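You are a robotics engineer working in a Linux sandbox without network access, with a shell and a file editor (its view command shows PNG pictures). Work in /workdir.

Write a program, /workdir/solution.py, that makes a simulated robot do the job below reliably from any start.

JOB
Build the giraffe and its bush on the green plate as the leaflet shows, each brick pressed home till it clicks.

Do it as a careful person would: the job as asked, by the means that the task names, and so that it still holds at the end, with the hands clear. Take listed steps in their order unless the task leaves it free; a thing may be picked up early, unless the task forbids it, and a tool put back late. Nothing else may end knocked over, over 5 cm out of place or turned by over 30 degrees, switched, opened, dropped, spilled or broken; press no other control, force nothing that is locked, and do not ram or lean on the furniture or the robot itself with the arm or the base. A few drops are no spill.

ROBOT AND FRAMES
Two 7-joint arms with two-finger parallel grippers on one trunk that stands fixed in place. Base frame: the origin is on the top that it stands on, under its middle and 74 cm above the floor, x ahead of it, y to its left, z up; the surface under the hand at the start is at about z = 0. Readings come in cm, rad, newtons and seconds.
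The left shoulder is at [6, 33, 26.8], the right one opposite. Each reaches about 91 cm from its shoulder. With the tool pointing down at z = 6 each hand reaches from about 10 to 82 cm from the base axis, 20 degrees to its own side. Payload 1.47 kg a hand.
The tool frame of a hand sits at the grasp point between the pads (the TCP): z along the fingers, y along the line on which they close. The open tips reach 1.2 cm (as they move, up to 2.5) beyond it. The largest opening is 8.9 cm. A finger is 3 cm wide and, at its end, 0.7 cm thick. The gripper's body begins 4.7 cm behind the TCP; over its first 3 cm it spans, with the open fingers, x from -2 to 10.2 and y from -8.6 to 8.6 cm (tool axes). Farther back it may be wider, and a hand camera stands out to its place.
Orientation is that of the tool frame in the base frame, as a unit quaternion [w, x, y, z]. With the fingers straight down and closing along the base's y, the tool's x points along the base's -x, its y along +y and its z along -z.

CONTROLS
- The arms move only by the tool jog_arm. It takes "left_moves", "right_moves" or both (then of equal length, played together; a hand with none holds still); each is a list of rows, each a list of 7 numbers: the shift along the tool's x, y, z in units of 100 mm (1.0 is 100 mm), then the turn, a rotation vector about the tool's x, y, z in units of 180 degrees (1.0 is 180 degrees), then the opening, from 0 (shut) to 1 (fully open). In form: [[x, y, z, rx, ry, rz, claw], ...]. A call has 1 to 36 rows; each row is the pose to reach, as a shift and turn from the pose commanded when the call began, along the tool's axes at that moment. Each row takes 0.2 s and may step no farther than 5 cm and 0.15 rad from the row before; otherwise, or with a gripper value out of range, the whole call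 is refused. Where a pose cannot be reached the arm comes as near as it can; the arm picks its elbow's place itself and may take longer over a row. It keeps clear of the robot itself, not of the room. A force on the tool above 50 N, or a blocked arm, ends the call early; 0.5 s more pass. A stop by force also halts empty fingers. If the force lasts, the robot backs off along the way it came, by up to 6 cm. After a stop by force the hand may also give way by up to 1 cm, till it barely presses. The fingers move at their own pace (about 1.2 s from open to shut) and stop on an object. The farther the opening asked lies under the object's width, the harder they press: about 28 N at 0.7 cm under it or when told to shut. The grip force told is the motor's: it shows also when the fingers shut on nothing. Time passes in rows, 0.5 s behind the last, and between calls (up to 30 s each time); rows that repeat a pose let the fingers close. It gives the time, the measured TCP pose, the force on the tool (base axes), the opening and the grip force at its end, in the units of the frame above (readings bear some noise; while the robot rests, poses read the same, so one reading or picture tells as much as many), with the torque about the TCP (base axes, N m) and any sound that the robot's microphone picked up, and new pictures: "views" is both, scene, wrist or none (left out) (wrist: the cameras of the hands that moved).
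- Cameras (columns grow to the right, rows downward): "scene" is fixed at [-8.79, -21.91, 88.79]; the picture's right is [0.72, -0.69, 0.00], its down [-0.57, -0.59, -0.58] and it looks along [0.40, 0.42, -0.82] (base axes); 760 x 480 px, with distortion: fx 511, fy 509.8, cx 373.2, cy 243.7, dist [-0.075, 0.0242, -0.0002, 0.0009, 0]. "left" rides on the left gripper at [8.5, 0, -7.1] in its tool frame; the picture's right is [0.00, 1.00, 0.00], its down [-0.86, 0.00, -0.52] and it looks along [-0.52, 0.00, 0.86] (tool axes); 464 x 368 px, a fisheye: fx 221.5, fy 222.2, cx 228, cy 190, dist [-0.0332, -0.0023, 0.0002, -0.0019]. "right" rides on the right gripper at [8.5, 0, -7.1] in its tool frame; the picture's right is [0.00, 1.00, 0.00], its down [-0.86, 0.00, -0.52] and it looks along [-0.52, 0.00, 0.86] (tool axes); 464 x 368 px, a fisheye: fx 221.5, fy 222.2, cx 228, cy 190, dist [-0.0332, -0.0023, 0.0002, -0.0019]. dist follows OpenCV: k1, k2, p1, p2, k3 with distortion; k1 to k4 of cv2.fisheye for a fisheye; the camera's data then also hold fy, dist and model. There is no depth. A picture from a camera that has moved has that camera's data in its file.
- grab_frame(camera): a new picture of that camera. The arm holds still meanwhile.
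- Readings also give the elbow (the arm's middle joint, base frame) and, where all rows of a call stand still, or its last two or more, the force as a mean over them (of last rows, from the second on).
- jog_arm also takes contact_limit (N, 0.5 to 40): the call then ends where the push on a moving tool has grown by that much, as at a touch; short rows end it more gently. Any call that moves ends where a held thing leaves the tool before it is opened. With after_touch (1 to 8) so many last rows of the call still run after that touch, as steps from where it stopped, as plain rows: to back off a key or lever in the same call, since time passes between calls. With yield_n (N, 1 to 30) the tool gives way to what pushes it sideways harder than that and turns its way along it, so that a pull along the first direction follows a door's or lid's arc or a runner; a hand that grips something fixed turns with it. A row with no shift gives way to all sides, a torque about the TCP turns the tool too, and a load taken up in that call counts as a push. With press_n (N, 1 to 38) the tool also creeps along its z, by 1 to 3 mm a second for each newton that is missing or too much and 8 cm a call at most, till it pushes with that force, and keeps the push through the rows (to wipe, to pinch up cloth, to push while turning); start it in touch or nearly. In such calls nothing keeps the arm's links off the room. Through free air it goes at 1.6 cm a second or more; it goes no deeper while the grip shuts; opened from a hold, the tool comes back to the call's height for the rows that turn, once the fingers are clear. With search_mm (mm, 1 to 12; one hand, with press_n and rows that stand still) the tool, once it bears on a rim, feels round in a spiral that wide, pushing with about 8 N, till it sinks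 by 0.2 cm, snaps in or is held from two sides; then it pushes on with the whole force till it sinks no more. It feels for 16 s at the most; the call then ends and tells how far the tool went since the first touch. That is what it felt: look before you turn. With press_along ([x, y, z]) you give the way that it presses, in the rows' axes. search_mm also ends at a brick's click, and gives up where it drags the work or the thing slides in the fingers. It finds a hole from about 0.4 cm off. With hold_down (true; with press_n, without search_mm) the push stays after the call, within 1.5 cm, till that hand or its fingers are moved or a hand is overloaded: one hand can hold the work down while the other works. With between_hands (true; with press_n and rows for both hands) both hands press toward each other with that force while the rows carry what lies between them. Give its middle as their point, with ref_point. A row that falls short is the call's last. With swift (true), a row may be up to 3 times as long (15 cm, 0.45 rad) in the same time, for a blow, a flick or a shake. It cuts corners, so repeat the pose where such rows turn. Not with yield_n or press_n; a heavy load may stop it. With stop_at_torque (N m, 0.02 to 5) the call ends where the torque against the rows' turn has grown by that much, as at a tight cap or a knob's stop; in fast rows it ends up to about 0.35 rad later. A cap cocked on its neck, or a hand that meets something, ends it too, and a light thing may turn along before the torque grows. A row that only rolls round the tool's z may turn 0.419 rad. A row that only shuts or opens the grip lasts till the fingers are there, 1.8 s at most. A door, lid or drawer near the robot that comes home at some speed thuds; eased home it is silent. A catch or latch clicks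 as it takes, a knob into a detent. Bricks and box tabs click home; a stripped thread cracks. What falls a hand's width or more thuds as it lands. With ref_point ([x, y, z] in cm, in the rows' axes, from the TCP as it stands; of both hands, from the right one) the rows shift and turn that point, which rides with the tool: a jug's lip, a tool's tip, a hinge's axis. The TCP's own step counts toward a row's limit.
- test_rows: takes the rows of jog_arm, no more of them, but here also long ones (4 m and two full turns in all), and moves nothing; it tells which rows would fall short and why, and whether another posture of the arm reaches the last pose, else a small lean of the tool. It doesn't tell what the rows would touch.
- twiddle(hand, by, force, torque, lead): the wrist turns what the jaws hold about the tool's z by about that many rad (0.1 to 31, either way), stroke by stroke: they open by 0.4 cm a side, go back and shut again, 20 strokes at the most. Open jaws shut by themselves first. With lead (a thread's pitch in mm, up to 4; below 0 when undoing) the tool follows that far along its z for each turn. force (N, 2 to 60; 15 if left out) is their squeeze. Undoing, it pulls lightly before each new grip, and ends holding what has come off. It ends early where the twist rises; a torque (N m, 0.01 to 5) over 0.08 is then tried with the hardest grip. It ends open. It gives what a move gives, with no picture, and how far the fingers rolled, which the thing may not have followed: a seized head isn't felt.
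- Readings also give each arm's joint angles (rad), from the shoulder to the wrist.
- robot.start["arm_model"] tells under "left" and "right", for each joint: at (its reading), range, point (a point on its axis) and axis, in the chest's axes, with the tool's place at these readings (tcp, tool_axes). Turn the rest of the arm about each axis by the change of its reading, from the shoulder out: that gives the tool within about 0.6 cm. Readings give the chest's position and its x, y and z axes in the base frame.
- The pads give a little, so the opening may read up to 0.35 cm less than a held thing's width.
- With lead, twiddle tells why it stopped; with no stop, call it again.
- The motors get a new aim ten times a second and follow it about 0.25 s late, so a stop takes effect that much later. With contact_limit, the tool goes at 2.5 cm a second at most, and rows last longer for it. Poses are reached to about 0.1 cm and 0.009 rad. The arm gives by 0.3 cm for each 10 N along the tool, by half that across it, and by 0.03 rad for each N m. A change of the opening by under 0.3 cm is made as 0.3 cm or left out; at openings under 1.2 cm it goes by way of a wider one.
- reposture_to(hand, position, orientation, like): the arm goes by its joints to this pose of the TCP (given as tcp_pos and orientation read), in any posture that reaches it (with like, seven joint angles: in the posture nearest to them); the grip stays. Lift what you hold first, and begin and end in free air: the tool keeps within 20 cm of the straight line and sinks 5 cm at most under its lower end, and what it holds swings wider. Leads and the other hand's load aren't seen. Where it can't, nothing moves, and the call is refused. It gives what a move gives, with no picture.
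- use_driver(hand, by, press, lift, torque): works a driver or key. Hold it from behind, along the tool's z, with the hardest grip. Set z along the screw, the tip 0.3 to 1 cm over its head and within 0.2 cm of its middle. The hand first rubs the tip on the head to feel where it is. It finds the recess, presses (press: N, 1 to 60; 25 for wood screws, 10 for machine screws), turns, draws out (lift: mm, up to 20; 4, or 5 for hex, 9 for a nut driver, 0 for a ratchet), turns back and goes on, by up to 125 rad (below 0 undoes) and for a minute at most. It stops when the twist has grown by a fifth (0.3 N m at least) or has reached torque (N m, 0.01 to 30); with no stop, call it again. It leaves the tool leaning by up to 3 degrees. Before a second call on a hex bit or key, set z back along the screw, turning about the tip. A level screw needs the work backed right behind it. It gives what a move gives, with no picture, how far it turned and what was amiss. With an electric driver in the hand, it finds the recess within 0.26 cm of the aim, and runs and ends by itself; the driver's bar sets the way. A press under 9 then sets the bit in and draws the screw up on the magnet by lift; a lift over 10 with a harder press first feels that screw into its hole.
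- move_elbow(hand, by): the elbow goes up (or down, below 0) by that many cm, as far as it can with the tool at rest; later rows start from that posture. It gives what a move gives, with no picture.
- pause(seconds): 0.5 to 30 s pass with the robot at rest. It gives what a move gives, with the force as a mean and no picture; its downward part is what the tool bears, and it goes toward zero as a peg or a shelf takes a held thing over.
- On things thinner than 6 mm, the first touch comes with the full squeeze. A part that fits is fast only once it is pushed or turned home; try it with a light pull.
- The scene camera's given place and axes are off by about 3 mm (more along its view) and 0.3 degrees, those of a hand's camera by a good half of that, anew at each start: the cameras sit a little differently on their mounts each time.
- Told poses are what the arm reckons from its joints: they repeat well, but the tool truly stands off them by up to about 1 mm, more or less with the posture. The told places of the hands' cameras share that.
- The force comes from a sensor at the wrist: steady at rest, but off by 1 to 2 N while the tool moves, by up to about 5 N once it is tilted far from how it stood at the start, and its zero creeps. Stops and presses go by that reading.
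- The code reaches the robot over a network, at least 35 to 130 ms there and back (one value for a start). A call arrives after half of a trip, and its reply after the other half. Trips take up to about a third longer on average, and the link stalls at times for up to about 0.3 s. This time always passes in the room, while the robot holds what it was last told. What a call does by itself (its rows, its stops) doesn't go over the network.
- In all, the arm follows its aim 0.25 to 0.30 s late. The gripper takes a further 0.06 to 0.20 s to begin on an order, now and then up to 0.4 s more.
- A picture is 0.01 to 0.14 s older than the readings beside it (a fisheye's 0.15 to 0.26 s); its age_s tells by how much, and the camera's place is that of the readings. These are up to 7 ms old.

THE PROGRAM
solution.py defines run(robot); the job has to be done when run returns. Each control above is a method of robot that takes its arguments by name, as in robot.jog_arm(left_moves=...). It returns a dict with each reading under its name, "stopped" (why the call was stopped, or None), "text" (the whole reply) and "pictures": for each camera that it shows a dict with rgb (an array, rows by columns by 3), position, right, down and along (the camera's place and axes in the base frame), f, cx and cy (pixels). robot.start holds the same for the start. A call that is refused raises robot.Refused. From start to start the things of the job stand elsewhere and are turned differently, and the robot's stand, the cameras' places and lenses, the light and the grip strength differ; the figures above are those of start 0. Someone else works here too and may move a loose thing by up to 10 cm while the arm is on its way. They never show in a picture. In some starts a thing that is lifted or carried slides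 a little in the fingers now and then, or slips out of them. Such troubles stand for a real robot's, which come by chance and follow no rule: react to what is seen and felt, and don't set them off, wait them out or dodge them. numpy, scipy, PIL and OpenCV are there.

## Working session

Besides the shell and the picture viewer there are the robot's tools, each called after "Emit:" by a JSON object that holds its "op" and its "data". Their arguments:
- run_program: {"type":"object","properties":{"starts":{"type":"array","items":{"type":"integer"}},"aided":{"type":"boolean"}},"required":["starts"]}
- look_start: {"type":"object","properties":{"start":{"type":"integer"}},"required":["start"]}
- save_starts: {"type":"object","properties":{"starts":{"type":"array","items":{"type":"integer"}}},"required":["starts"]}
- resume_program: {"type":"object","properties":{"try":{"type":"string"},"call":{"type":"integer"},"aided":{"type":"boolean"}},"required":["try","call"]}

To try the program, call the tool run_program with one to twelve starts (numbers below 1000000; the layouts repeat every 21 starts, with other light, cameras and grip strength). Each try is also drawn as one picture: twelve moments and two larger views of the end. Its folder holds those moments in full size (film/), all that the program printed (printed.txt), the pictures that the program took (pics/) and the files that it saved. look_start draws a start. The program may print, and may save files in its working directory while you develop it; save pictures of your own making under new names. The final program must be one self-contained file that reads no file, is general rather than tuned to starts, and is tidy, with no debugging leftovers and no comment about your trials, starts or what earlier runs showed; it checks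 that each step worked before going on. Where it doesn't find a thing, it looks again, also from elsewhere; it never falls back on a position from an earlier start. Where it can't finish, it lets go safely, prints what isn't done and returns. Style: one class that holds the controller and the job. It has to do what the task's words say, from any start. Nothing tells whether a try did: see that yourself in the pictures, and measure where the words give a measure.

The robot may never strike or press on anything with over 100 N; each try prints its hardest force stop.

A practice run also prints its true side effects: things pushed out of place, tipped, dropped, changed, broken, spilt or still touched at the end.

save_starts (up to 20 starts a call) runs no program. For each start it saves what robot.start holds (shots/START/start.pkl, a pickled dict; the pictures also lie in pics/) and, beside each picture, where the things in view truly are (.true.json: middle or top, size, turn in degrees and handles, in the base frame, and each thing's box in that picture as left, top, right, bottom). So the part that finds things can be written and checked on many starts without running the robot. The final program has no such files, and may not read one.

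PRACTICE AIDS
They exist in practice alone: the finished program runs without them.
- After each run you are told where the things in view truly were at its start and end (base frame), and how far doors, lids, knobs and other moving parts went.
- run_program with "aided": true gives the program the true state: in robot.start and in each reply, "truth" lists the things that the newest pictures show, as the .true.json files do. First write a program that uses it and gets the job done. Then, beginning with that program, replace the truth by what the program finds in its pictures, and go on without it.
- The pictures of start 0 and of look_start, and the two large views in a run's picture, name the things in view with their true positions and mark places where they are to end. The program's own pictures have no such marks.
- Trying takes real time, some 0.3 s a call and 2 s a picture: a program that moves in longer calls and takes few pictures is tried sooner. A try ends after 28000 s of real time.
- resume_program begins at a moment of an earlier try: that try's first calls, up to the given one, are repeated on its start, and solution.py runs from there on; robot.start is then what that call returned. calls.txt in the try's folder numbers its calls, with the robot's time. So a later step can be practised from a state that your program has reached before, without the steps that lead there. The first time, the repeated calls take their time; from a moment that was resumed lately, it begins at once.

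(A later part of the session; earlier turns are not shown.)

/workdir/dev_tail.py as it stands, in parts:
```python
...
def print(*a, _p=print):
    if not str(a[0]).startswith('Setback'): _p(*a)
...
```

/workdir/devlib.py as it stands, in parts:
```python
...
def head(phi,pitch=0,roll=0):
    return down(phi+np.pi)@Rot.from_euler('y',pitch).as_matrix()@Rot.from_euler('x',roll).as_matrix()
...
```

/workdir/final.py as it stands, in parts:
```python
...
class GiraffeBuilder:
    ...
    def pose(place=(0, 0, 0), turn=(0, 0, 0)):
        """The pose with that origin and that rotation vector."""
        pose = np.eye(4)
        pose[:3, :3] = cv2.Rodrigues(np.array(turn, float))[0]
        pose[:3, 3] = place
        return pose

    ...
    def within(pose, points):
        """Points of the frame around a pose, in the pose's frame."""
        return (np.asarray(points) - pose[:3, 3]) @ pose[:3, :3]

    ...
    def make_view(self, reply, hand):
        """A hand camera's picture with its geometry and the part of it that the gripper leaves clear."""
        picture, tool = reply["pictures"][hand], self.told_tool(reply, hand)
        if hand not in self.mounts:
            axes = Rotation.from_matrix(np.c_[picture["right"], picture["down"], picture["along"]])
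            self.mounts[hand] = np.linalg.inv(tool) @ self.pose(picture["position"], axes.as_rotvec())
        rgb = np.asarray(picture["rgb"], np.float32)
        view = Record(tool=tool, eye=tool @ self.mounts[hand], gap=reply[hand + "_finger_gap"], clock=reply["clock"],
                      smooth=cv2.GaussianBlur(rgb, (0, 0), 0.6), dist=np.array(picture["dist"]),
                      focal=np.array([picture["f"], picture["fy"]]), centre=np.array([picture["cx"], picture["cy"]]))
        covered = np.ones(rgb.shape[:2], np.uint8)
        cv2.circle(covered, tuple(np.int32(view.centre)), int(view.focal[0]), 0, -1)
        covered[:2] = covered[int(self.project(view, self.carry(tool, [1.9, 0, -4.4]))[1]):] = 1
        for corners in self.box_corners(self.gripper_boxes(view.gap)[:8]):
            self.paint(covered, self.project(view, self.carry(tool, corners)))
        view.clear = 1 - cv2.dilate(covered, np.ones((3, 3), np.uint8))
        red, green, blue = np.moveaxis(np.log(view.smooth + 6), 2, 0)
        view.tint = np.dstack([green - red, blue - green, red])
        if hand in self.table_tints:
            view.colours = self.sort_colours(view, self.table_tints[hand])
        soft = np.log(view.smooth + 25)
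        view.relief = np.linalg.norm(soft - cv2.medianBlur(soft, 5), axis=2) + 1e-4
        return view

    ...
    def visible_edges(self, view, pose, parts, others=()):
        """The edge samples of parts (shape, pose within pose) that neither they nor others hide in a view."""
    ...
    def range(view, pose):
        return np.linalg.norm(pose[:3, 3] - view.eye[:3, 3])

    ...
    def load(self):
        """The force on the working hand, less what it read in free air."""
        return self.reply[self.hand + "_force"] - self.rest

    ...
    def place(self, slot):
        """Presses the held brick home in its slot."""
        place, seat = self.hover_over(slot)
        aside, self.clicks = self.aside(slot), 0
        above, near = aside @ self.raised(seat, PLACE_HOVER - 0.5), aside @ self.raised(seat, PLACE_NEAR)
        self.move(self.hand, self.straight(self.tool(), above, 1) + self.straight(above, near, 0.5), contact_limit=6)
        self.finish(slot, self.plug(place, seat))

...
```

View /workdir/runs/043_start1000/film.png

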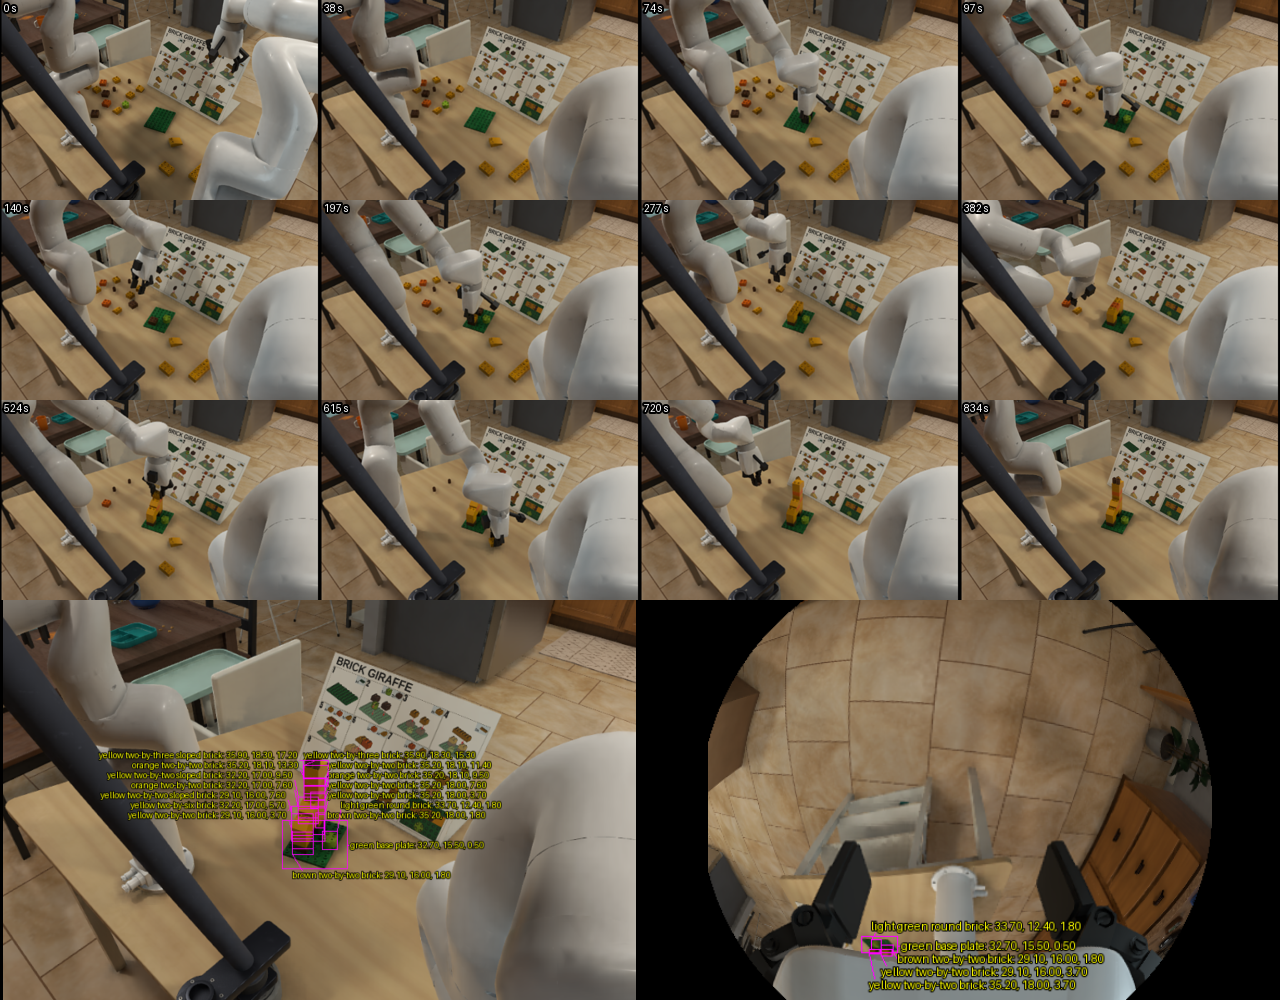

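```bash
cd /workdir && cat runs/043_start1000/pics/605_left.json && python - <<'E'
from PIL import Image
print(Image.open('/workdir/runs/043_start1000/film/11_834s.png').size)
E
cat > endc.py <<'E'
"""endc.py batch start:x,y ... : head crops from the last two hand pictures of clean runs"""
import sys, glob, json, numpy as np, cv2
ims=[]
for a in sys.argv[2:]:
    s,xy=a.split(':'); P=np.array([*map(float,xy.split(',')),18.0])
    d=glob.glob('runs/%s_start%s'%(sys.argv[1],s))[0]
    fs=sorted(glob.glob(d+'/pics/*.png'),key=lambda f:int(f.split('/')[-1].split('_')[0]))[-2:]
    for f in fs:
        c=json.load(open(f[:-4]+'.json')); im=cv2.imread(f)
        q=np.array([c['right'],c['down'],c['along']])@(P-c['position'])
        r=np.hypot(*q[:2]); th=np.arctan2(r,q[2]); rd=th*np.polyval([*c['dist'][::-1],1],th*th)
        u=q[:2]/r*rd*c['f']+[c['cx'],c['cy']]; h=int(c['f']*4.2/np.linalg.norm(q))
        crop=cv2.getRectSubPix(im,(2*h,2*h),tuple(map(float,u)))
        crop=cv2.resize(crop,(256,256),interpolation=cv2.INTER_CUBIC)
        crop=np.uint8(255*(crop/255.)**0.7)
        cv2.putText(crop,s,(4,16),0,.55,(0,0,255),2); ims.append(crop)
while len(ims)%6: ims.append(np.zeros_like(ims[0]))
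cv2.imwrite('v/horns_%s.png'%sys.argv[1],np.vstack([np.hstack(ims[i:i+6]) for i in range(0,len(ims),6)]))
E
python endc.py 043 1000:35.9,18.3 1001:35.0,17.4 1002:28.9,18.5 1003:29.9,10.0 1004:31.5,22.9 1005:27.6,13.9 1006:29.7,-17.6 1007:31.0,18.1 1008:30.9,19.5 1009:27.8,16.7 1010:24.4,11.8 1011:27.1,17.3
```

```text
{"position": [39.87, 10.81, 42.09], "right": [-0.5481, -0.8363, -0.0008], "down": [-0.7151, 0.4682, 0.5191], "along": [-0.4338, 0.2851, -0.8547], "f": 221.5, "cx": 228.0, "cy": 190.0, "fy": 222.2, "dist": [-0.0332, -0.0023, 0.0002, -0.0019], "model": "fisheye", "age_s": 0.219}(640, 400)
```

View /workdir/v/horns_043.png

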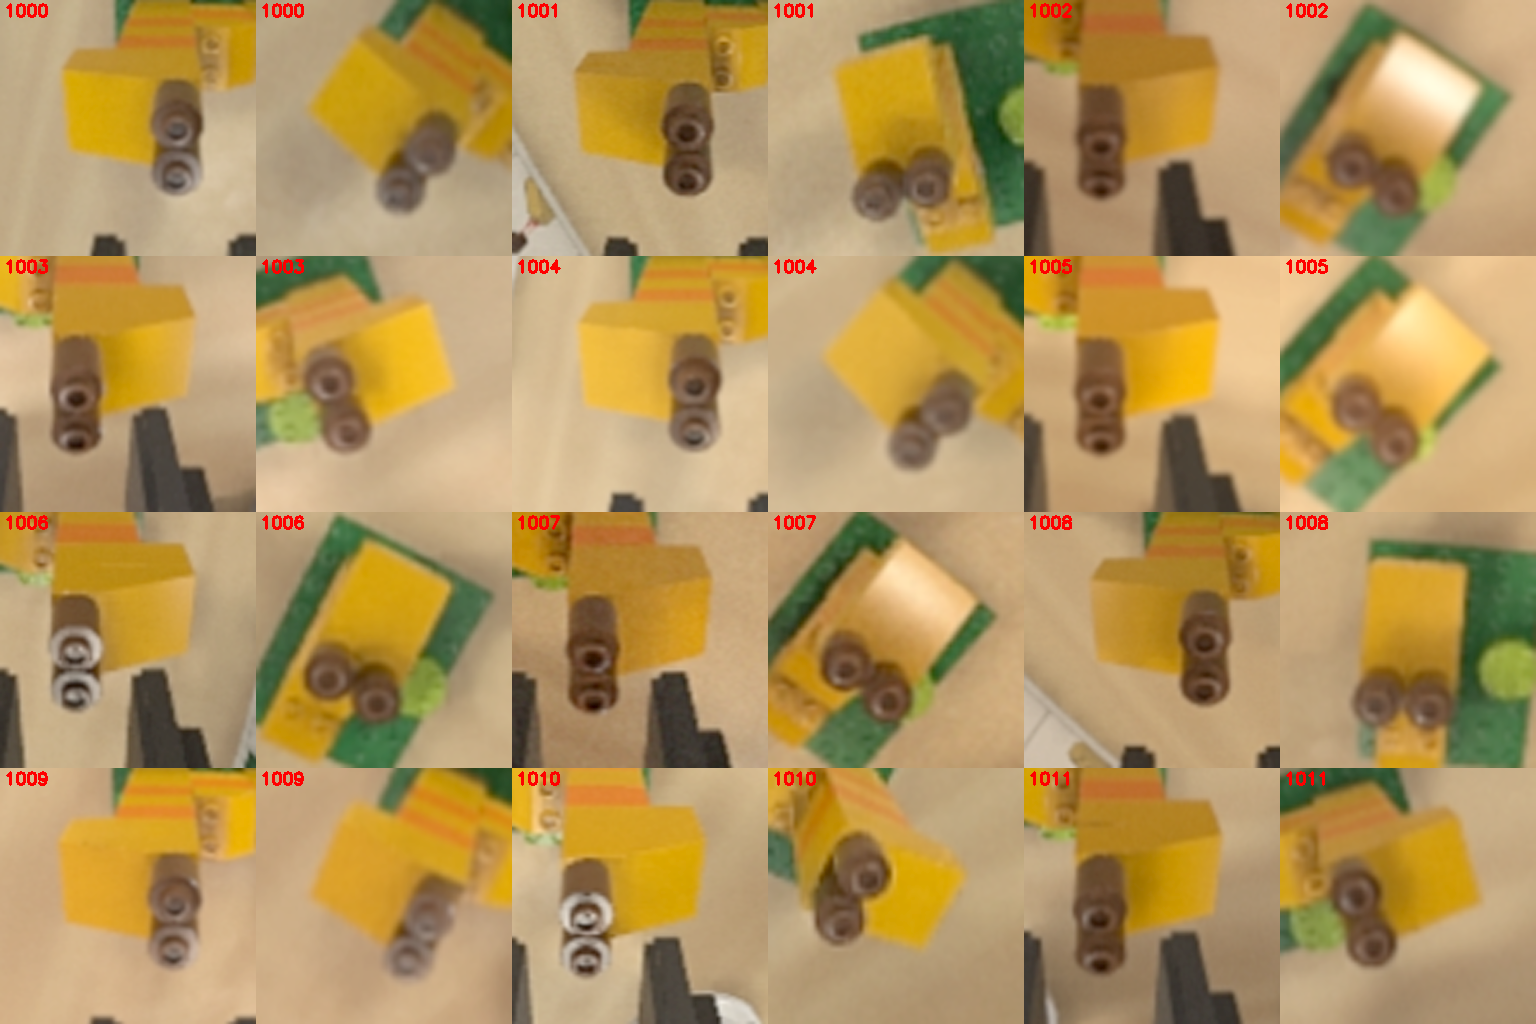

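```bash
cd /workdir && cat > hornh.py <<'E'
"""hornh.py batch start:x,y,yaw ...: height of each horn over its seat, from the picture taken after the last horn"""
import sys, glob, json, numpy as np, cv2
from types import SimpleNamespace as R
from scipy.spatial.transform import Rotation
import final, pickle
class Rob: start=pickle.load(open('shots/0/start.pkl','rb'))
B=final.GiraffeBuilder(Rob())
def mk(f):
    c=json.load(open(f[:-4]+'.json')); rgb=cv2.imread(f)[...,::-1].astype(np.float32)
    eye=B.pose(c['position'],Rotation.from_matrix(np.c_[c['right'],c['down'],c['along']]).as_rotvec())
    return R(eye=eye,smooth=cv2.GaussianBlur(rgb,(0,0),0.6),dist=np.array(c['dist']),focal=np.array([c['f'],c['fy']]),centre=np.array([c['cx'],c['cy']]),clear=np.ones(rgb.shape[:2],np.uint8)),rgb
ims=[]
for a in sys.argv[2:]:
    s,p=a.split(':'); x,y,yaw=map(float,p.split(','))
    d=glob.glob('runs/%s_start%s'%(sys.argv[1],s))[0]
    f=sorted(glob.glob(d+'/pics/*.png'),key=lambda f:int(f.split('/')[-1].split('_')[0]))[-2]
    v,rgb=mk(f); head=B.slots[14]; inv=np.linalg.inv(head.place)
    parts=lambda ks,dz=(0,0):[(B.slots[k].shape,B.pose([0,0,dz[k-15] if k>14 else 0])@inv@B.slots[k].place) for k in ks]
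    g=B.pose([x,y,head.place[2,3]],[0,0,np.radians(yaw)])
    hp=parts([12,13,14])
    fit=B.fit(v,g,lambda pose:B.visible_edges(v,pose,hp,[(sh,pose@pl) for sh,pl in parts([15,16])]),[.4,.4,.3,.01,.01,.03],(8,5,3,2,1.5,1.5))
    out=[]
    for k in (15,16):
        best=[]
        for dz in (0,0.2,0.4):
            sh,pl=parts([k])[0]; oth=[(a_,fit.pose@b_) for a_,b_ in parts([14,31-k])]
            f2=B.fit(v,fit.pose@pl@B.pose([0,0,dz]),lambda pose:B.visible_edges(v,pose,[(sh,np.eye(4))],oth),[.01,.01,.5,1e-3,1e-3,1e-3],(2.5,1.5,1.5))
            best.append((round(f2.score,2),round(B.within(fit.pose@pl,f2.pose[:3,3])[2],2)))
        out.append(max(best))
    print(s,'head score %.2f'%fit.score,'horns (score, cm over seat)',[(float(a_),float(b_)) for a_,b_ in out])
E
python hornh.py 043 1000:35.9,18.3,19 1001:35.0,17.4,-19 1002:28.9,18.5,-63 1003:29.9,10.0,-108 1004:31.5,22.9,16 1005:27.6,13.9,-80 1006:29.7,-17.6,7 1007:31.0,18.1,-66 1008:30.9,19.5,-35 1009:27.8,16.7,18 1010:24.4,11.8,-155 1011:27.1,17.3,-101
ls runs/043_start1004/film runs/043_start1006/film; head -60 runs/043_start1004/calls.txt | tr '\n' ';'; ls runs/043_start1004/pics/*.png | head -24 | xargs -n1 basename | tr '\n' ' '
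```

```text
1000 head score 0.53 horns (score, cm over seat) [(0.52, 0.08), (0.52, 0.01)]
1001 head score 0.53 horns (score, cm over seat) [(0.45, 0.09), (0.6, -0.13)]
1002 head score 0.45 horns (score, cm over seat) [(0.46, -0.12), (0.39, 0.09)]
1003 head score 0.49 horns (score, cm over seat) [(0.51, -0.05), (0.47, 0.04)]
1004 head score 0.54 horns (score, cm over seat) [(0.5, 0.22), (0.67, -0.02)]
1005 head score 0.54 horns (score, cm over seat) [(0.53, -0.1), (0.39, 0.02)]
1006 head score 0.55 horns (score, cm over seat) [(0.6, 0.07), (0.56, 0.1)]
1007 head score 0.54 horns (score, cm over seat) [(0.63, -0.11), (0.64, 0.01)]
1008 head score 0.44 horns (score, cm over seat) [(0.48, 0.18), (0.57, -0.13)]
1009 head score 0.51 horns (score, cm over seat) [(0.53, -0.02), (0.55, -0.07)]
1010 head score 0.57 horns (score, cm over seat) [(0.62, 0.06), (0.56, 0.07)]
1011 head score 0.45 horns (score, cm over seat) [(0.51, -0.03), (0.52, 0.0)]
runs/043_start1004/film:
00_0s.png
01_43s.png
02_79s.png
03_105s.png
04_150s.png
05_207s.png
06_293s.png
07_404s.png
08_557s.png
09_652s.png
10_761s.png
11_864s.png

runs/043_start1006/film:
00_0s.png
01_42s.png
02_75s.png
03_109s.png
04_151s.png
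05_207s.png
06_259s.png
07_359s.png
08_495s.png
09_612s.png
10_719s.png
11_825s.png
1 5.0 s jog_arm;2 7.4 s jog_arm;3 10.0 s jog_arm;4 12.6 s jog_arm;5 15.1 s jog_arm;6 23.0 s jog_arm;7 25.4 s jog_arm;8 28.0 s jog_arm;9 30.6 s jog_arm;10 32.4 s jog_arm;11 37.7 s test_rows;12 39.4 s jog_arm;13 39.5 s test_rows;14 42.9 s jog_arm;15 42.9 s test_rows;16 46.3 s jog_arm;17 47.5 s move_elbow;18 47.6 s test_rows;19 49.7 s jog_arm;20 51.1 s jog_arm;21 52.5 s jog_arm;22 56.4 s jog_arm;23 57.6 s jog_arm;24 59.4 s jog_arm;25 61.1 s jog_arm;26 62.9 s move_elbow;27 62.9 s test_rows;28 64.3 s jog_arm;29 64.3 s test_rows;30 66.5 s jog_arm;31 68.6 s jog_arm;32 70.2 s jog_arm;33 72.0 s jog_arm;34 73.8 s jog_arm;35 75.3 s jog_arm;36 75.4 s grab_frame;37 75.9 s test_rows;38 76.6 s jog_arm;39 76.7 s test_rows;40 78.9 s jog_arm;41 80.0 s test_rows;42 81.3 s jog_arm;43 81.4 s test_rows;44 83.6 s jog_arm;45 86.0 s move_elbow;46 86.1 s test_rows;47 88.2 s jog_arm;48 90.2 s jog_arm;49 92.0 s jog_arm;50 93.6 s jog_arm;51 95.0 s jog_arm;52 96.3 s move_elbow;53 96.3 s test_rows;54 98.3 s jog_arm;55 99.2 s move_elbow;56 99.2 s test_rows;57 101.0 s jog_arm;58 102.1 s jog_arm;59 105.2 s jog_arm;60 106.5 s jog_arm;000_left.png 000_right.png 000_scene.png 001_right.png 003_right.png 004_right.png 005_right.png 008_left.png 010_left.png 011_left.png 012_left.png 025_left.png 033_left.png 039_left.png 047_left.png 051_left.png 056_left.png 060_left.png 077_left.png 084_left.png 094_left.png 097_left.png 098_left.png 108_left.png 
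```

View /workdir/runs/043_start1004/film.png

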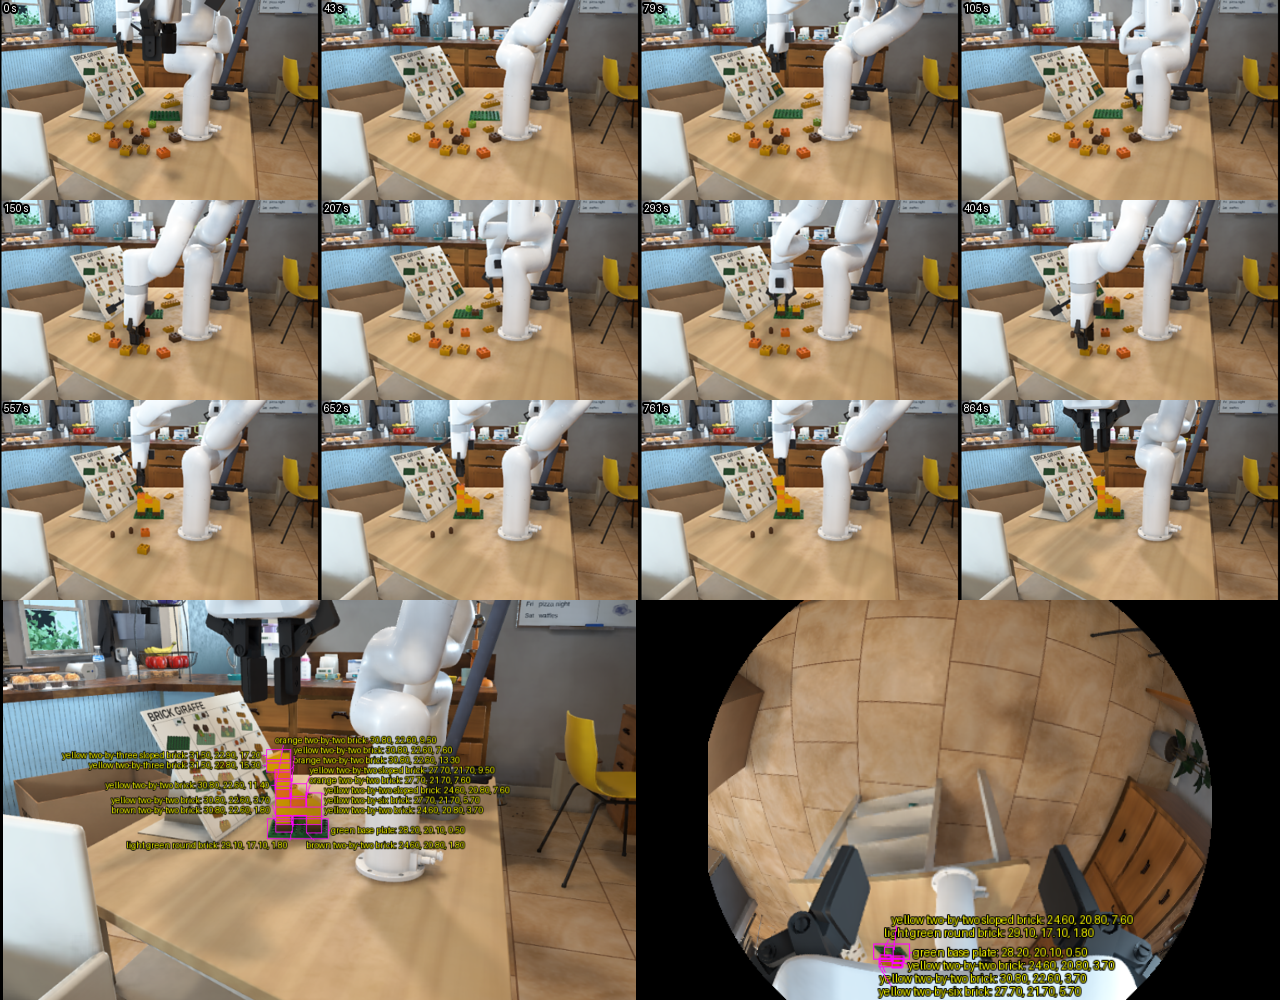

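View /workdir/runs/043_start1006/film.png

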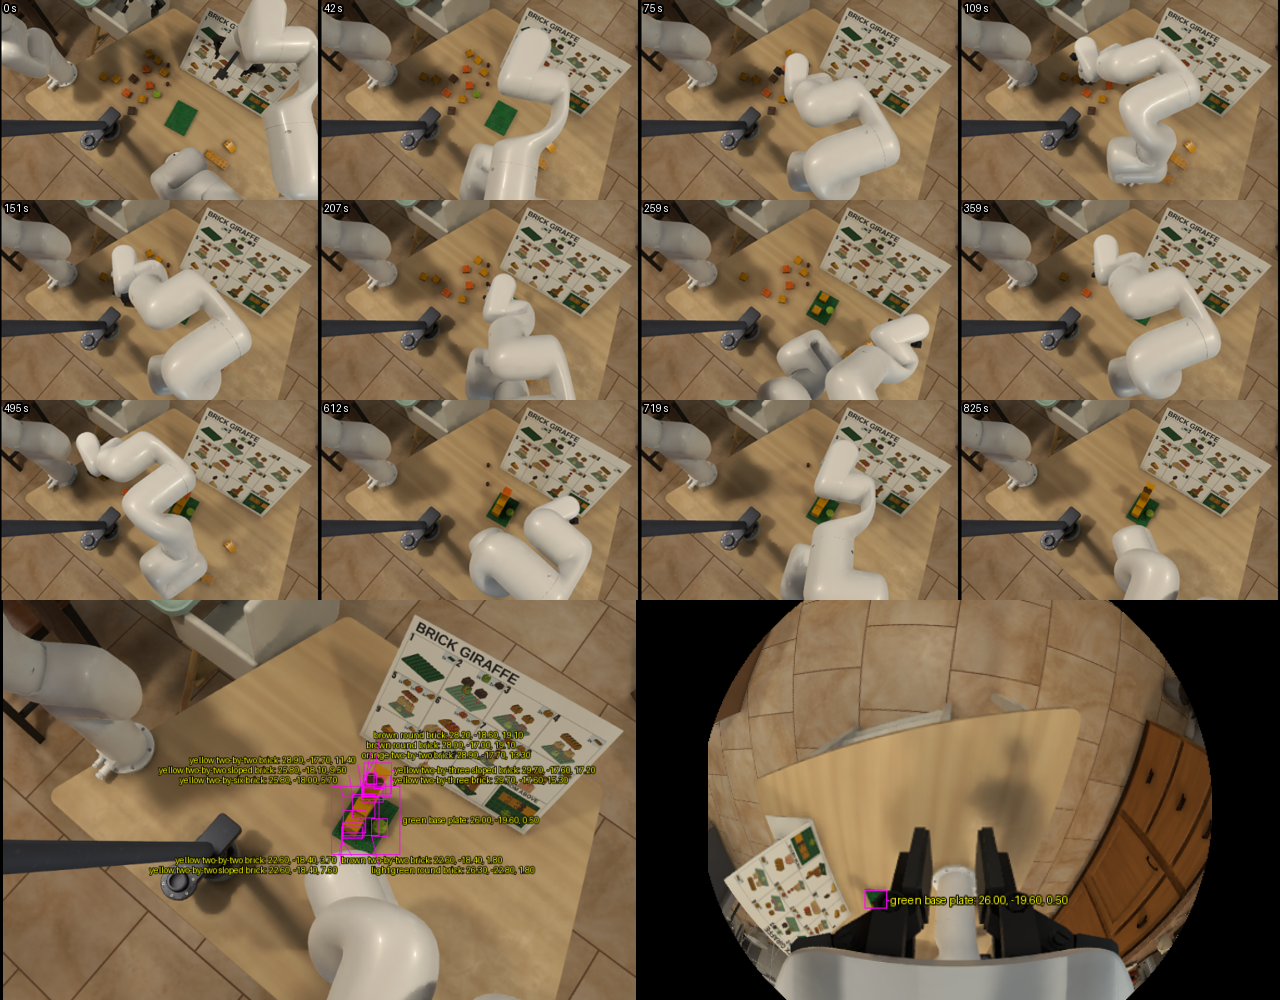

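```bash
cd /workdir && for s in 1004 1008; do echo $s; tail -28 runs/043_start$s/calls.txt | tr '\n' ';'; echo; done
python - <<'E'
import cv2, glob, json, numpy as np
def tile(f,w=384):
    im=cv2.imread(f); im=cv2.resize(im,(w,int(w*im.shape[0]/im.shape[1]))); cv2.putText(im,f.split('start')[1].replace('/pics/',' '),(4,16),0,.5,(0,0,255),2); return im
def pics(s): return sorted(glob.glob('runs/043_start%d/pics/*_left.png'%s)+glob.glob('runs/043_start%d/pics/*_right.png'%s),key=lambda f:int(f.split('/')[-1].split('_')[0]))
P=pics(1004)[10:18]; Q=pics(1001)[10:14]
ims=[tile(f) for f in P+Q]
cv2.imwrite('v/setb_043.png',np.vstack([np.hstack(ims[i:i+4]) for i in range(0,12,4)]))
for s in (1001,1004,1005,1011):
    print(s,[(f.split('/')[-1][:-4],[round(x) for x in json.load(open(f[:-4]+'.json'))['position']]) for f in pics(s)[10:(20 if s in(1001,1004) else 52)]])
E
```

```text
1004
584 823.9 s jog_arm;585 825.3 s jog_arm;586 826.2 s move_elbow;587 826.3 s test_rows;588 829.4 s jog_arm;589 829.5 s test_rows;590 831.6 s jog_arm;591 835.2 s jog_arm;592 836.4 s jog_arm;593 838.9 s jog_arm;594 839.7 s jog_arm;595 843.5 s jog_arm;596 844.5 s jog_arm;597 845.4 s jog_arm;598 846.2 s jog_arm;599 847.4 s jog_arm;600 849.1 s jog_arm;601 850.7 s test_rows;602 852.5 s jog_arm;603 852.5 s test_rows;604 854.7 s jog_arm;605 856.4 s test_rows;606 858.2 s jog_arm;607 858.2 s test_rows;608 861.6 s jog_arm;609 862.7 s move_elbow;610 862.7 s test_rows;611 864.5 s jog_arm;
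1008
468 690.3 s jog_arm;469 691.9 s jog_arm;470 693.3 s jog_arm;471 694.7 s jog_arm;472 694.9 s test_rows;473 698.3 s jog_arm;474 698.4 s test_rows;475 700.5 s jog_arm;476 704.1 s jog_arm;477 705.3 s jog_arm;478 708.1 s jog_arm;479 711.9 s jog_arm;480 712.9 s jog_arm;481 713.9 s jog_arm;482 714.7 s jog_arm;483 715.9 s jog_arm;484 717.7 s jog_arm;485 719.4 s test_rows;486 722.6 s jog_arm;487 722.7 s test_rows;488 724.9 s jog_arm;489 725.3 s test_rows;490 727.1 s jog_arm;491 727.2 s test_rows;492 730.6 s jog_arm;493 731.5 s move_elbow;494 731.6 s test_rows;495 733.4 s jog_arm;
1001 [('022_left', [37, 35, 17]), ('030_left', [37, 35, 17]), ('037_left', [37, 35, 31]), ('042_left', [36, 39, 19]), ('044_left', [35, 39, 14]), ('059_left', [41, 33, 14]), ('062_left', [37, 32, 17]), ('071_left', [39, 11, 15]), ('074_left', [39, 11, 12]), ('085_left', [39, 11, 16])]
1004 [('025_left', [29, 11, 17]), ('033_left', [36, 11, 17]), ('039_left', [35, 31, 14]), ('047_left', [35, 31, 14]), ('051_left', [36, 31, 31]), ('056_left', [31, 16, 19]), ('060_left', [26, 19, 13]), ('077_left', [23, -2, 13]), ('084_left', [22, 4, 17]), ('094_left', [32, 9, 15])]
1005 [('024_left', [33, 31, 14]), ('041_left', [38, 41, 14]), ('053_left', [32, 17, 15]), ('056_left', [32, 17, 12]), ('066_left', [32, 17, 16]), ('070_left', [33, 47, 17]), ('081_left', [30, 11, 15]), ('084_left', [30, 12, 12]), ('094_left', [29, 12, 16]), ('099_left', [31, 39, 14]), ('113_left', [38, 41, 14]), ('125_left', [37, 15, 15]), ('127_left', [37, 15, 12]), ('137_left', [37, 15, 16]), ('144_left', [44, 42, 17]), ('153_left', [36, 22, 17]), ('155_left', [36, 22, 13]), ('165_left', [36, 22, 18]), ('169_left', [47, 46, 17]), ('178_left', [30, 5, 17]), ('181_left', [30, 5, 14]), ('191_left', [30, 6, 18]), ('195_left', [11, -11, 17]),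 ('205_left', [30, 9, 19]), ('207_left', [30, 9, 15]), ('209_left', [30, 9, 15]), ('219_left', [30, 9, 20]), ('223_left', [43, 41, 17]), ('230_left', [43, 41, 17]), ('232_left', [52, 40, 17]), ('241_left', [26, 29, 21]), ('243_left', [26, 29, 17]), ('254_left', [25, 29, 22]), ('259_left', [36, 58, 17]), ('273_left', [29, 9, 21]), ('275_left', [29, 9, 17]), ('278_left', [29, 9, 17]), ('288_left', [29, 9, 22]), ('294_left', [32, 51, 17]), ('303_left', [30, 6, 21]), ('305_left', [30, 6, 17]), ('308_left', [30, 6, 17])]
1011 [('023_left', [32, 25, 17]), ('030_left', [23, 13, 15]), ('033_left', [23, 13, 12]), ('045_left', [23, 13, 16]), ('051_left', [37, 33, 17]), ('058_left', [38, 22, 15]), ('061_left', [38, 22, 12]), ('071_left', [38, 23, 16]), ('077_left', [20, 58, 17]), ('087_left', [37, 16, 15]), ('090_left', [37, 16, 12]), ('100_left', [37, 16, 16]), ('105_left', [50, 51, 17]), ('115_left', [38, 23, 17]), ('118_left', [38, 23, 14]), ('128_left', [38, 23, 18]), ('133_left', [24, 59, 17]), ('142_left', [37, 16, 17]), ('144_left', [37, 16, 14]), ('156_left', [37, 16, 18]), ('160_left', [36, -3, 17]), ('167_left', [36, -3, 17]), ('173_left', [31, -11, 31]), ('180_left', [22, -16, 19]), ('186_left', [27, -7, 17]), ('197_left', [30, 29, 19]), ('200_left', [30, 29, 15]), ('209_left', [30, 29, 20]), ('214_left', [44, 50, 17]), ('225_left', [28, 15, 21]), ('227_left', [28, 15, 17]), ('237_left', [28, 15, 22]), ('242_left', [42, 43, 17]), ('252_left', [27, 12, 21]), ('254_left', [27, 12, 17]), ('264_left', [27, 12, 22]), ('268_left', [45, 25, 17]), ('278_left', [27, 9, 21]), ('280_left', [27, 9, 17]), ('290_left', [27, 9, 22]), ('295_left', [29, 30, 12]), ('308_left', [44, 40, 13])]
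```

View /workdir/v/setb_043.png

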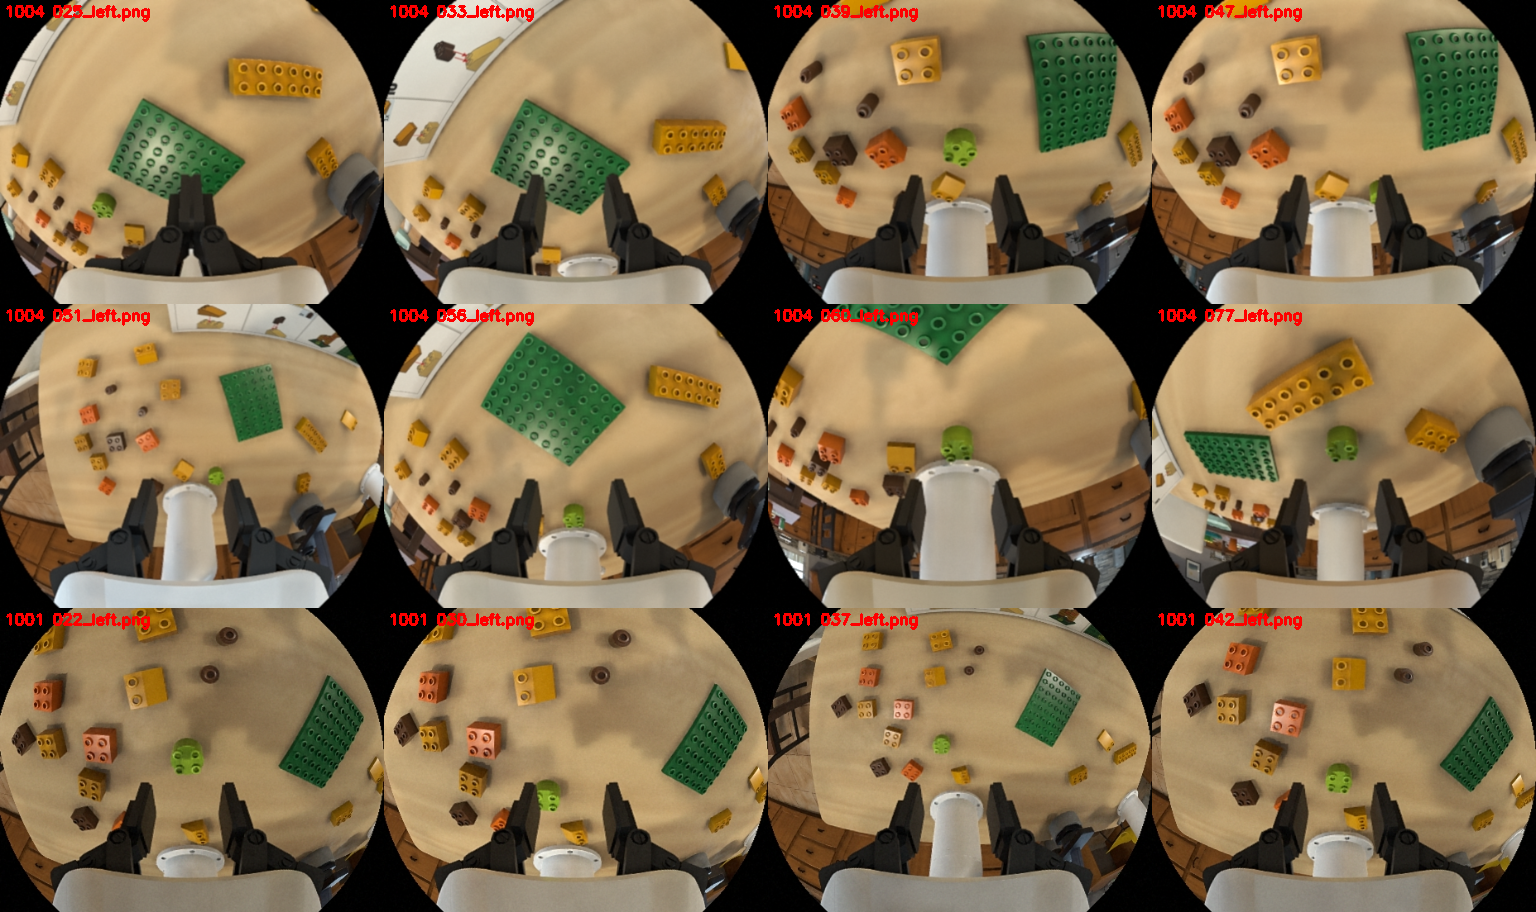

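```bash
cd /workdir && python - <<'E'
import cv2, numpy as np
fs=['1005/pics/223_left','1005/pics/230_left','1011/pics/160_left','1011/pics/167_left']
ims=[]
for f in fs:
    im=cv2.resize(cv2.imread('runs/043_start%s.png'%f),(384,304)); cv2.putText(im,f,(4,16),0,.5,(0,0,255),2); ims.append(im)
cv2.imwrite('v/setb2_043.png',np.hstack(ims))
E
cp solution.py solution_final_keep.py && md5sum solution.py runs/043_start1000/solution.py
cat > solution.py <<'E'
def run(robot):
    for thing in robot.start.get("truth", []):
        if "round" in str(thing) and "brown" in str(thing):
            print(thing)
E
```

```text
4b5c270c45d8a54410a2ea13e7700cf4  solution.py
4b5c270c45d8a54410a2ea13e7700cf4  runs/043_start1000/solution.py
```

View /workdir/v/setb2_043.png

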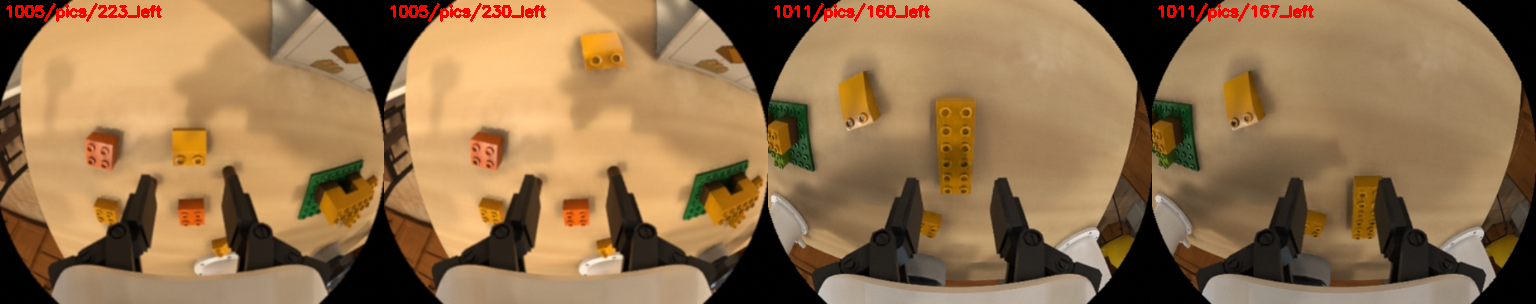

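Emit:
{"op": "resume_program", "data": {"try": "043_start1004", "call": 600, "aided": true}}

```text
start 1004: the program ran to its end; ended at 849 s after 0 calls; force stops 0; side effects: none; picture: runs/044_start1004/film.png
truly, at the start (base frame, cm): green base plate middle [21.3, 20.0, 0.5], turned -164.0 degrees; brown two-by-two brick middle [11.7, 40.4, 1.2], turned -41.0 degrees; brown two-by-two brick middle [23.2, 45.9, 1.2], turned -89.0 degrees; light green round brick middle [23.0, 31.8, 1.2], turned -120.0 degrees; yellow two-by-two brick middle [31.8, 34.5, 1.2], turned -1.0 degrees; yellow two-by-two brick middle [38.4, 48.9, 1.2], turned 159.0 degrees; yellow two-by-six brick middle [22.5, 5.8, 1.2], turned 54.0 degrees; yellow two-by-two sloped brick middle [38.3, 37.8, 1.2], turned -173.0 degrees; orange two-by-two brick middle [29.5, 50.4, 1.2], turned -177.0 degrees; yellow two-by-two brick middle [19.1, 51.3, 1.2], turned -90.0 degrees; yellow two-by-two sloped brick middle [15.9, 33.6, 1.2], turned -43.0 degrees; orange two-by-two brick middle [22.9, 39.6, 1.2], turned 114.0 degrees; yellow two-by-two brick middle [24.0, 53.8, 1.2], turned -86.0 degrees; orange two-by-two brick middle [12.6, 51.6, 1.2], turned -45.0 degrees; yellow two-by-three sloped brick middle [26.7, -6.2, 1.2], turned 66.0 degrees; brown round brick middle [28.5, 39.7, 1.2], turned 165.0 degrees
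truly, at the end (base frame, cm): green base plate middle [28.2, 20.1, 0.5], turned -164.0 degrees; brown two-by-two brick middle [30.8, 22.6, 1.8], turned -74.0 degrees; brown two-by-two brick middle [24.6, 20.8, 1.8], turned -164.0 degrees; light green round brick middle [29.1, 17.1, 1.8], turned -164.0 degrees; yellow two-by-two brick middle [24.6, 20.8, 3.7], turned -74.0 degrees; yellow two-by-two brick middle [30.8, 22.6, 3.7], turned 106.0 degrees; yellow two-by-six brick middle [27.7, 21.7, 5.7], turned -164.0 degrees; yellow two-by-two sloped brick middle [24.6, 20.8, 7.6], turned -164.0 degrees; orange two-by-two brick middle [27.7, 21.7, 7.6], turned 106.0 degrees; yellow two-by-two brick middle [30.8, 22.6, 11.4], turned -164.0 degrees; yellow two-by-two sloped brick middle [27.7, 21.7, 9.5], turned -164.0 degrees; orange two-by-two brick middle [30.8, 22.6, 13.3], turned 106.0 degrees; yellow two-by-two brick middle [30.8, 22.6, 7.6], turned -74.0 degrees; orange two-by-two brick middle [30.8, 22.6, 9.5], turned -164.0 degrees; yellow two-by-three brick middle [31.5, 22.8, 15.3], turned -164.0 degrees; yellow two-by-three sloped brick middle [31.5, 22.9, 17.2], turned 16.0 degrees
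```

Emit:
{"op": "resume_program", "data": {"try": "043_start1008", "call": 484, "aided": true}}

```text
start 1008: the program ran to its end; ended at 718 s after 0 calls; force stops 0; side effects: none; picture: runs/045_start1008/film.png
truly, at the start (base frame, cm): green base plate middle [26.1, 19.9, 0.5], turned 152.0 degrees; brown two-by-two brick middle [16.4, 32.9, 1.2], turned -40.0 degrees; brown two-by-two brick middle [28.5, 46.0, 1.2], turned -93.0 degrees; light green round brick middle [29.9, 33.8, 1.2], turned 169.0 degrees; yellow two-by-two brick middle [39.1, 31.9, 1.2], turned -3.0 degrees; yellow two-by-two brick middle [42.2, 50.7, 1.2], turned 166.0 degrees; yellow two-by-six brick middle [19.1, -7.5, 1.2], turned -89.0 degrees; yellow two-by-two sloped brick middle [41.8, 43.5, 1.2], turned -170.0 degrees; orange two-by-two brick middle [36.4, 48.8, 1.2], turned 171.0 degrees; yellow two-by-two brick middle [22.5, 46.0, 1.2], turned -88.0 degrees; yellow two-by-two sloped brick middle [16.8, 44.8, 1.2], turned 144.0 degrees; orange two-by-two brick middle [30.0, 39.0, 1.2], turned -91.0 degrees; yellow two-by-two brick middle [30.2, 54.4, 1.2], turned 101.0 degrees; orange two-by-two brick middle [14.6, 53.4, 1.2], turned 12.0 degrees; yellow two-by-three brick middle [14.9, 5.8, 1.2], turned -21.0 degrees; yellow two-by-three sloped brick middle [28.3, 2.1, 1.2], turned -2.0 degrees
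truly, at the end (base frame, cm): green base plate middle [26.8, 20.6, 0.5], turned 144.0 degrees; brown two-by-two brick middle [30.3, 20.0, 1.8], turned -126.0 degrees; brown two-by-two brick middle [25.1, 23.7, 1.8], turned -126.0 degrees; light green round brick middle [24.9, 18.0, 1.8], turned 55.0 degrees; yellow two-by-two brick middle [30.3, 20.0, 7.6], turned 55.0 degrees; yellow two-by-two brick middle [30.3, 20.0, 3.7], turned 145.0 degrees; yellow two-by-six brick middle [27.7, 21.9, 5.7], turned -35.0 degrees; yellow two-by-two sloped brick middle [25.1, 23.7, 7.6], turned 145.0 degrees; orange two-by-two brick middle [30.3, 20.0, 9.5], turned 55.0 degrees; yellow two-by-two brick middle [30.3, 20.0, 11.4], turned -125.0 degrees; yellow two-by-two sloped brick middle [27.7, 21.9, 9.5], turned 145.0 degrees; orange two-by-two brick middle [27.7, 21.9, 7.6], turned -125.0 degrees; yellow two-by-two brick middle [25.1, 23.7, 3.7], turned 55.0 degrees; orange two-by-two brick middle [30.3, 20.0, 13.3], turned -125.0 degrees; yellow two-by-three brick middle [30.9, 19.5, 15.3], turned -35.0 degrees; yellow two-by-three sloped brick middle [30.9, 19.5, 17.2], turned -35.0 degrees
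```

```bash
cd /workdir && cp solution_final_keep.py solution.py && md5sum solution.py runs/043_start1011/solution.py final.py
```

```text
4b5c270c45d8a54410a2ea13e7700cf4  solution.py
4b5c270c45d8a54410a2ea13e7700cf4  runs/043_start1011/solution.py
4b5c270c45d8a54410a2ea13e7700cf4  final.py
```

```bash
cd /workdir && cat > solution.py <<'E'
def run(robot):
    print("start has truth:", "truth" in robot.start, len(robot.start.get("truth", [])))
    r = robot.grab_frame(camera="left")
    print("frame lists", len(r.get("truth", [])))
    for thing in r.get("truth", []):
        if "brown round" in str(thing) or "two-by-three sloped" in str(thing):
            print(str(thing)[:260])
E
```

```text
(no output)
```

Emit:
{"op": "resume_program", "data": {"try": "043_start1008", "call": 484, "aided": true}}

```text
start 1008: the program ran to its end; ended at 718 s after 1 calls; force stops 0; side effects: none; picture: runs/046_start1008/film.png
truly, at the start (base frame, cm): green base plate middle [26.1, 19.9, 0.5], turned 152.0 degrees; brown two-by-two brick middle [16.4, 32.9, 1.2], turned -40.0 degrees; brown two-by-two brick middle [28.5, 46.0, 1.2], turned -93.0 degrees; light green round brick middle [29.9, 33.8, 1.2], turned 169.0 degrees; yellow two-by-two brick middle [39.1, 31.9, 1.2], turned -3.0 degrees; yellow two-by-two brick middle [42.2, 50.7, 1.2], turned 166.0 degrees; yellow two-by-six brick middle [19.1, -7.5, 1.2], turned -89.0 degrees; yellow two-by-two sloped brick middle [41.8, 43.5, 1.2], turned -170.0 degrees; orange two-by-two brick middle [36.4, 48.8, 1.2], turned 171.0 degrees; yellow two-by-two brick middle [22.5, 46.0, 1.2], turned -88.0 degrees; yellow two-by-two sloped brick middle [16.8, 44.8, 1.2], turned 144.0 degrees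; orange two-by-two brick middle [30.0, 39.0, 1.2], turned -91.0 degrees; yellow two-by-two brick middle [30.2, 54.4, 1.2], turned 101.0 degrees; orange two-by-two brick middle [14.6, 53.4, 1.2], turned 12.0 degrees; yellow two-by-three brick middle [14.9, 5.8, 1.2], turned -21.0 degrees; yellow two-by-three sloped brick middle [28.3, 2.1, 1.2], turned -2.0 degrees
truly, at the end (base frame, cm): green base plate middle [26.8, 20.6, 0.5], turned 144.0 degrees; brown two-by-two brick middle [30.3, 20.0, 1.8], turned -126.0 degrees; brown two-by-two brick middle [25.1, 23.7, 1.8], turned -126.0 degrees; light green round brick middle [24.9, 18.0, 1.8], turned 55.0 degrees; yellow two-by-two brick middle [30.3, 20.0, 7.6], turned 55.0 degrees; yellow two-by-two brick middle [30.3, 20.0, 3.7], turned 145.0 degrees; yellow two-by-six brick middle [27.7, 21.9, 5.7], turned -35.0 degrees; yellow two-by-two sloped brick middle [25.1, 23.7, 7.6], turned 145.0 degrees; orange two-by-two brick middle [30.3, 20.0, 9.5], turned 55.0 degrees; yellow two-by-two brick middle [30.3, 20.0, 11.4], turned -125.0 degrees; yellow two-by-two sloped brick middle [27.7, 21.9, 9.5], turned 145.0 degrees; orange two-by-two brick middle [27.7, 21.9, 7.6], turned -125.0 degrees; yellow two-by-two brick middle [25.1, 23.7, 3.7], turned 55.0 degrees; orange two-by-two brick middle [30.3, 20.0, 13.3], turned -125.0 degrees; yellow two-by-three brick middle [30.9, 19.5, 15.3], turned -35.0 degrees; yellow two-by-three sloped brick middle [30.9, 19.5, 17.2], turned -35.0 degrees
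start has truth: True 16
frame lists 16
{'name': 'yellow two-by-three sloped brick', 'centre': [30.9, 19.5, 17.2], 'size': [4.8, 3.2, 2.3], 'yaw': -35.0, 'tilt': 0, 'foot_top_z': [16.0, 18.4]}
```

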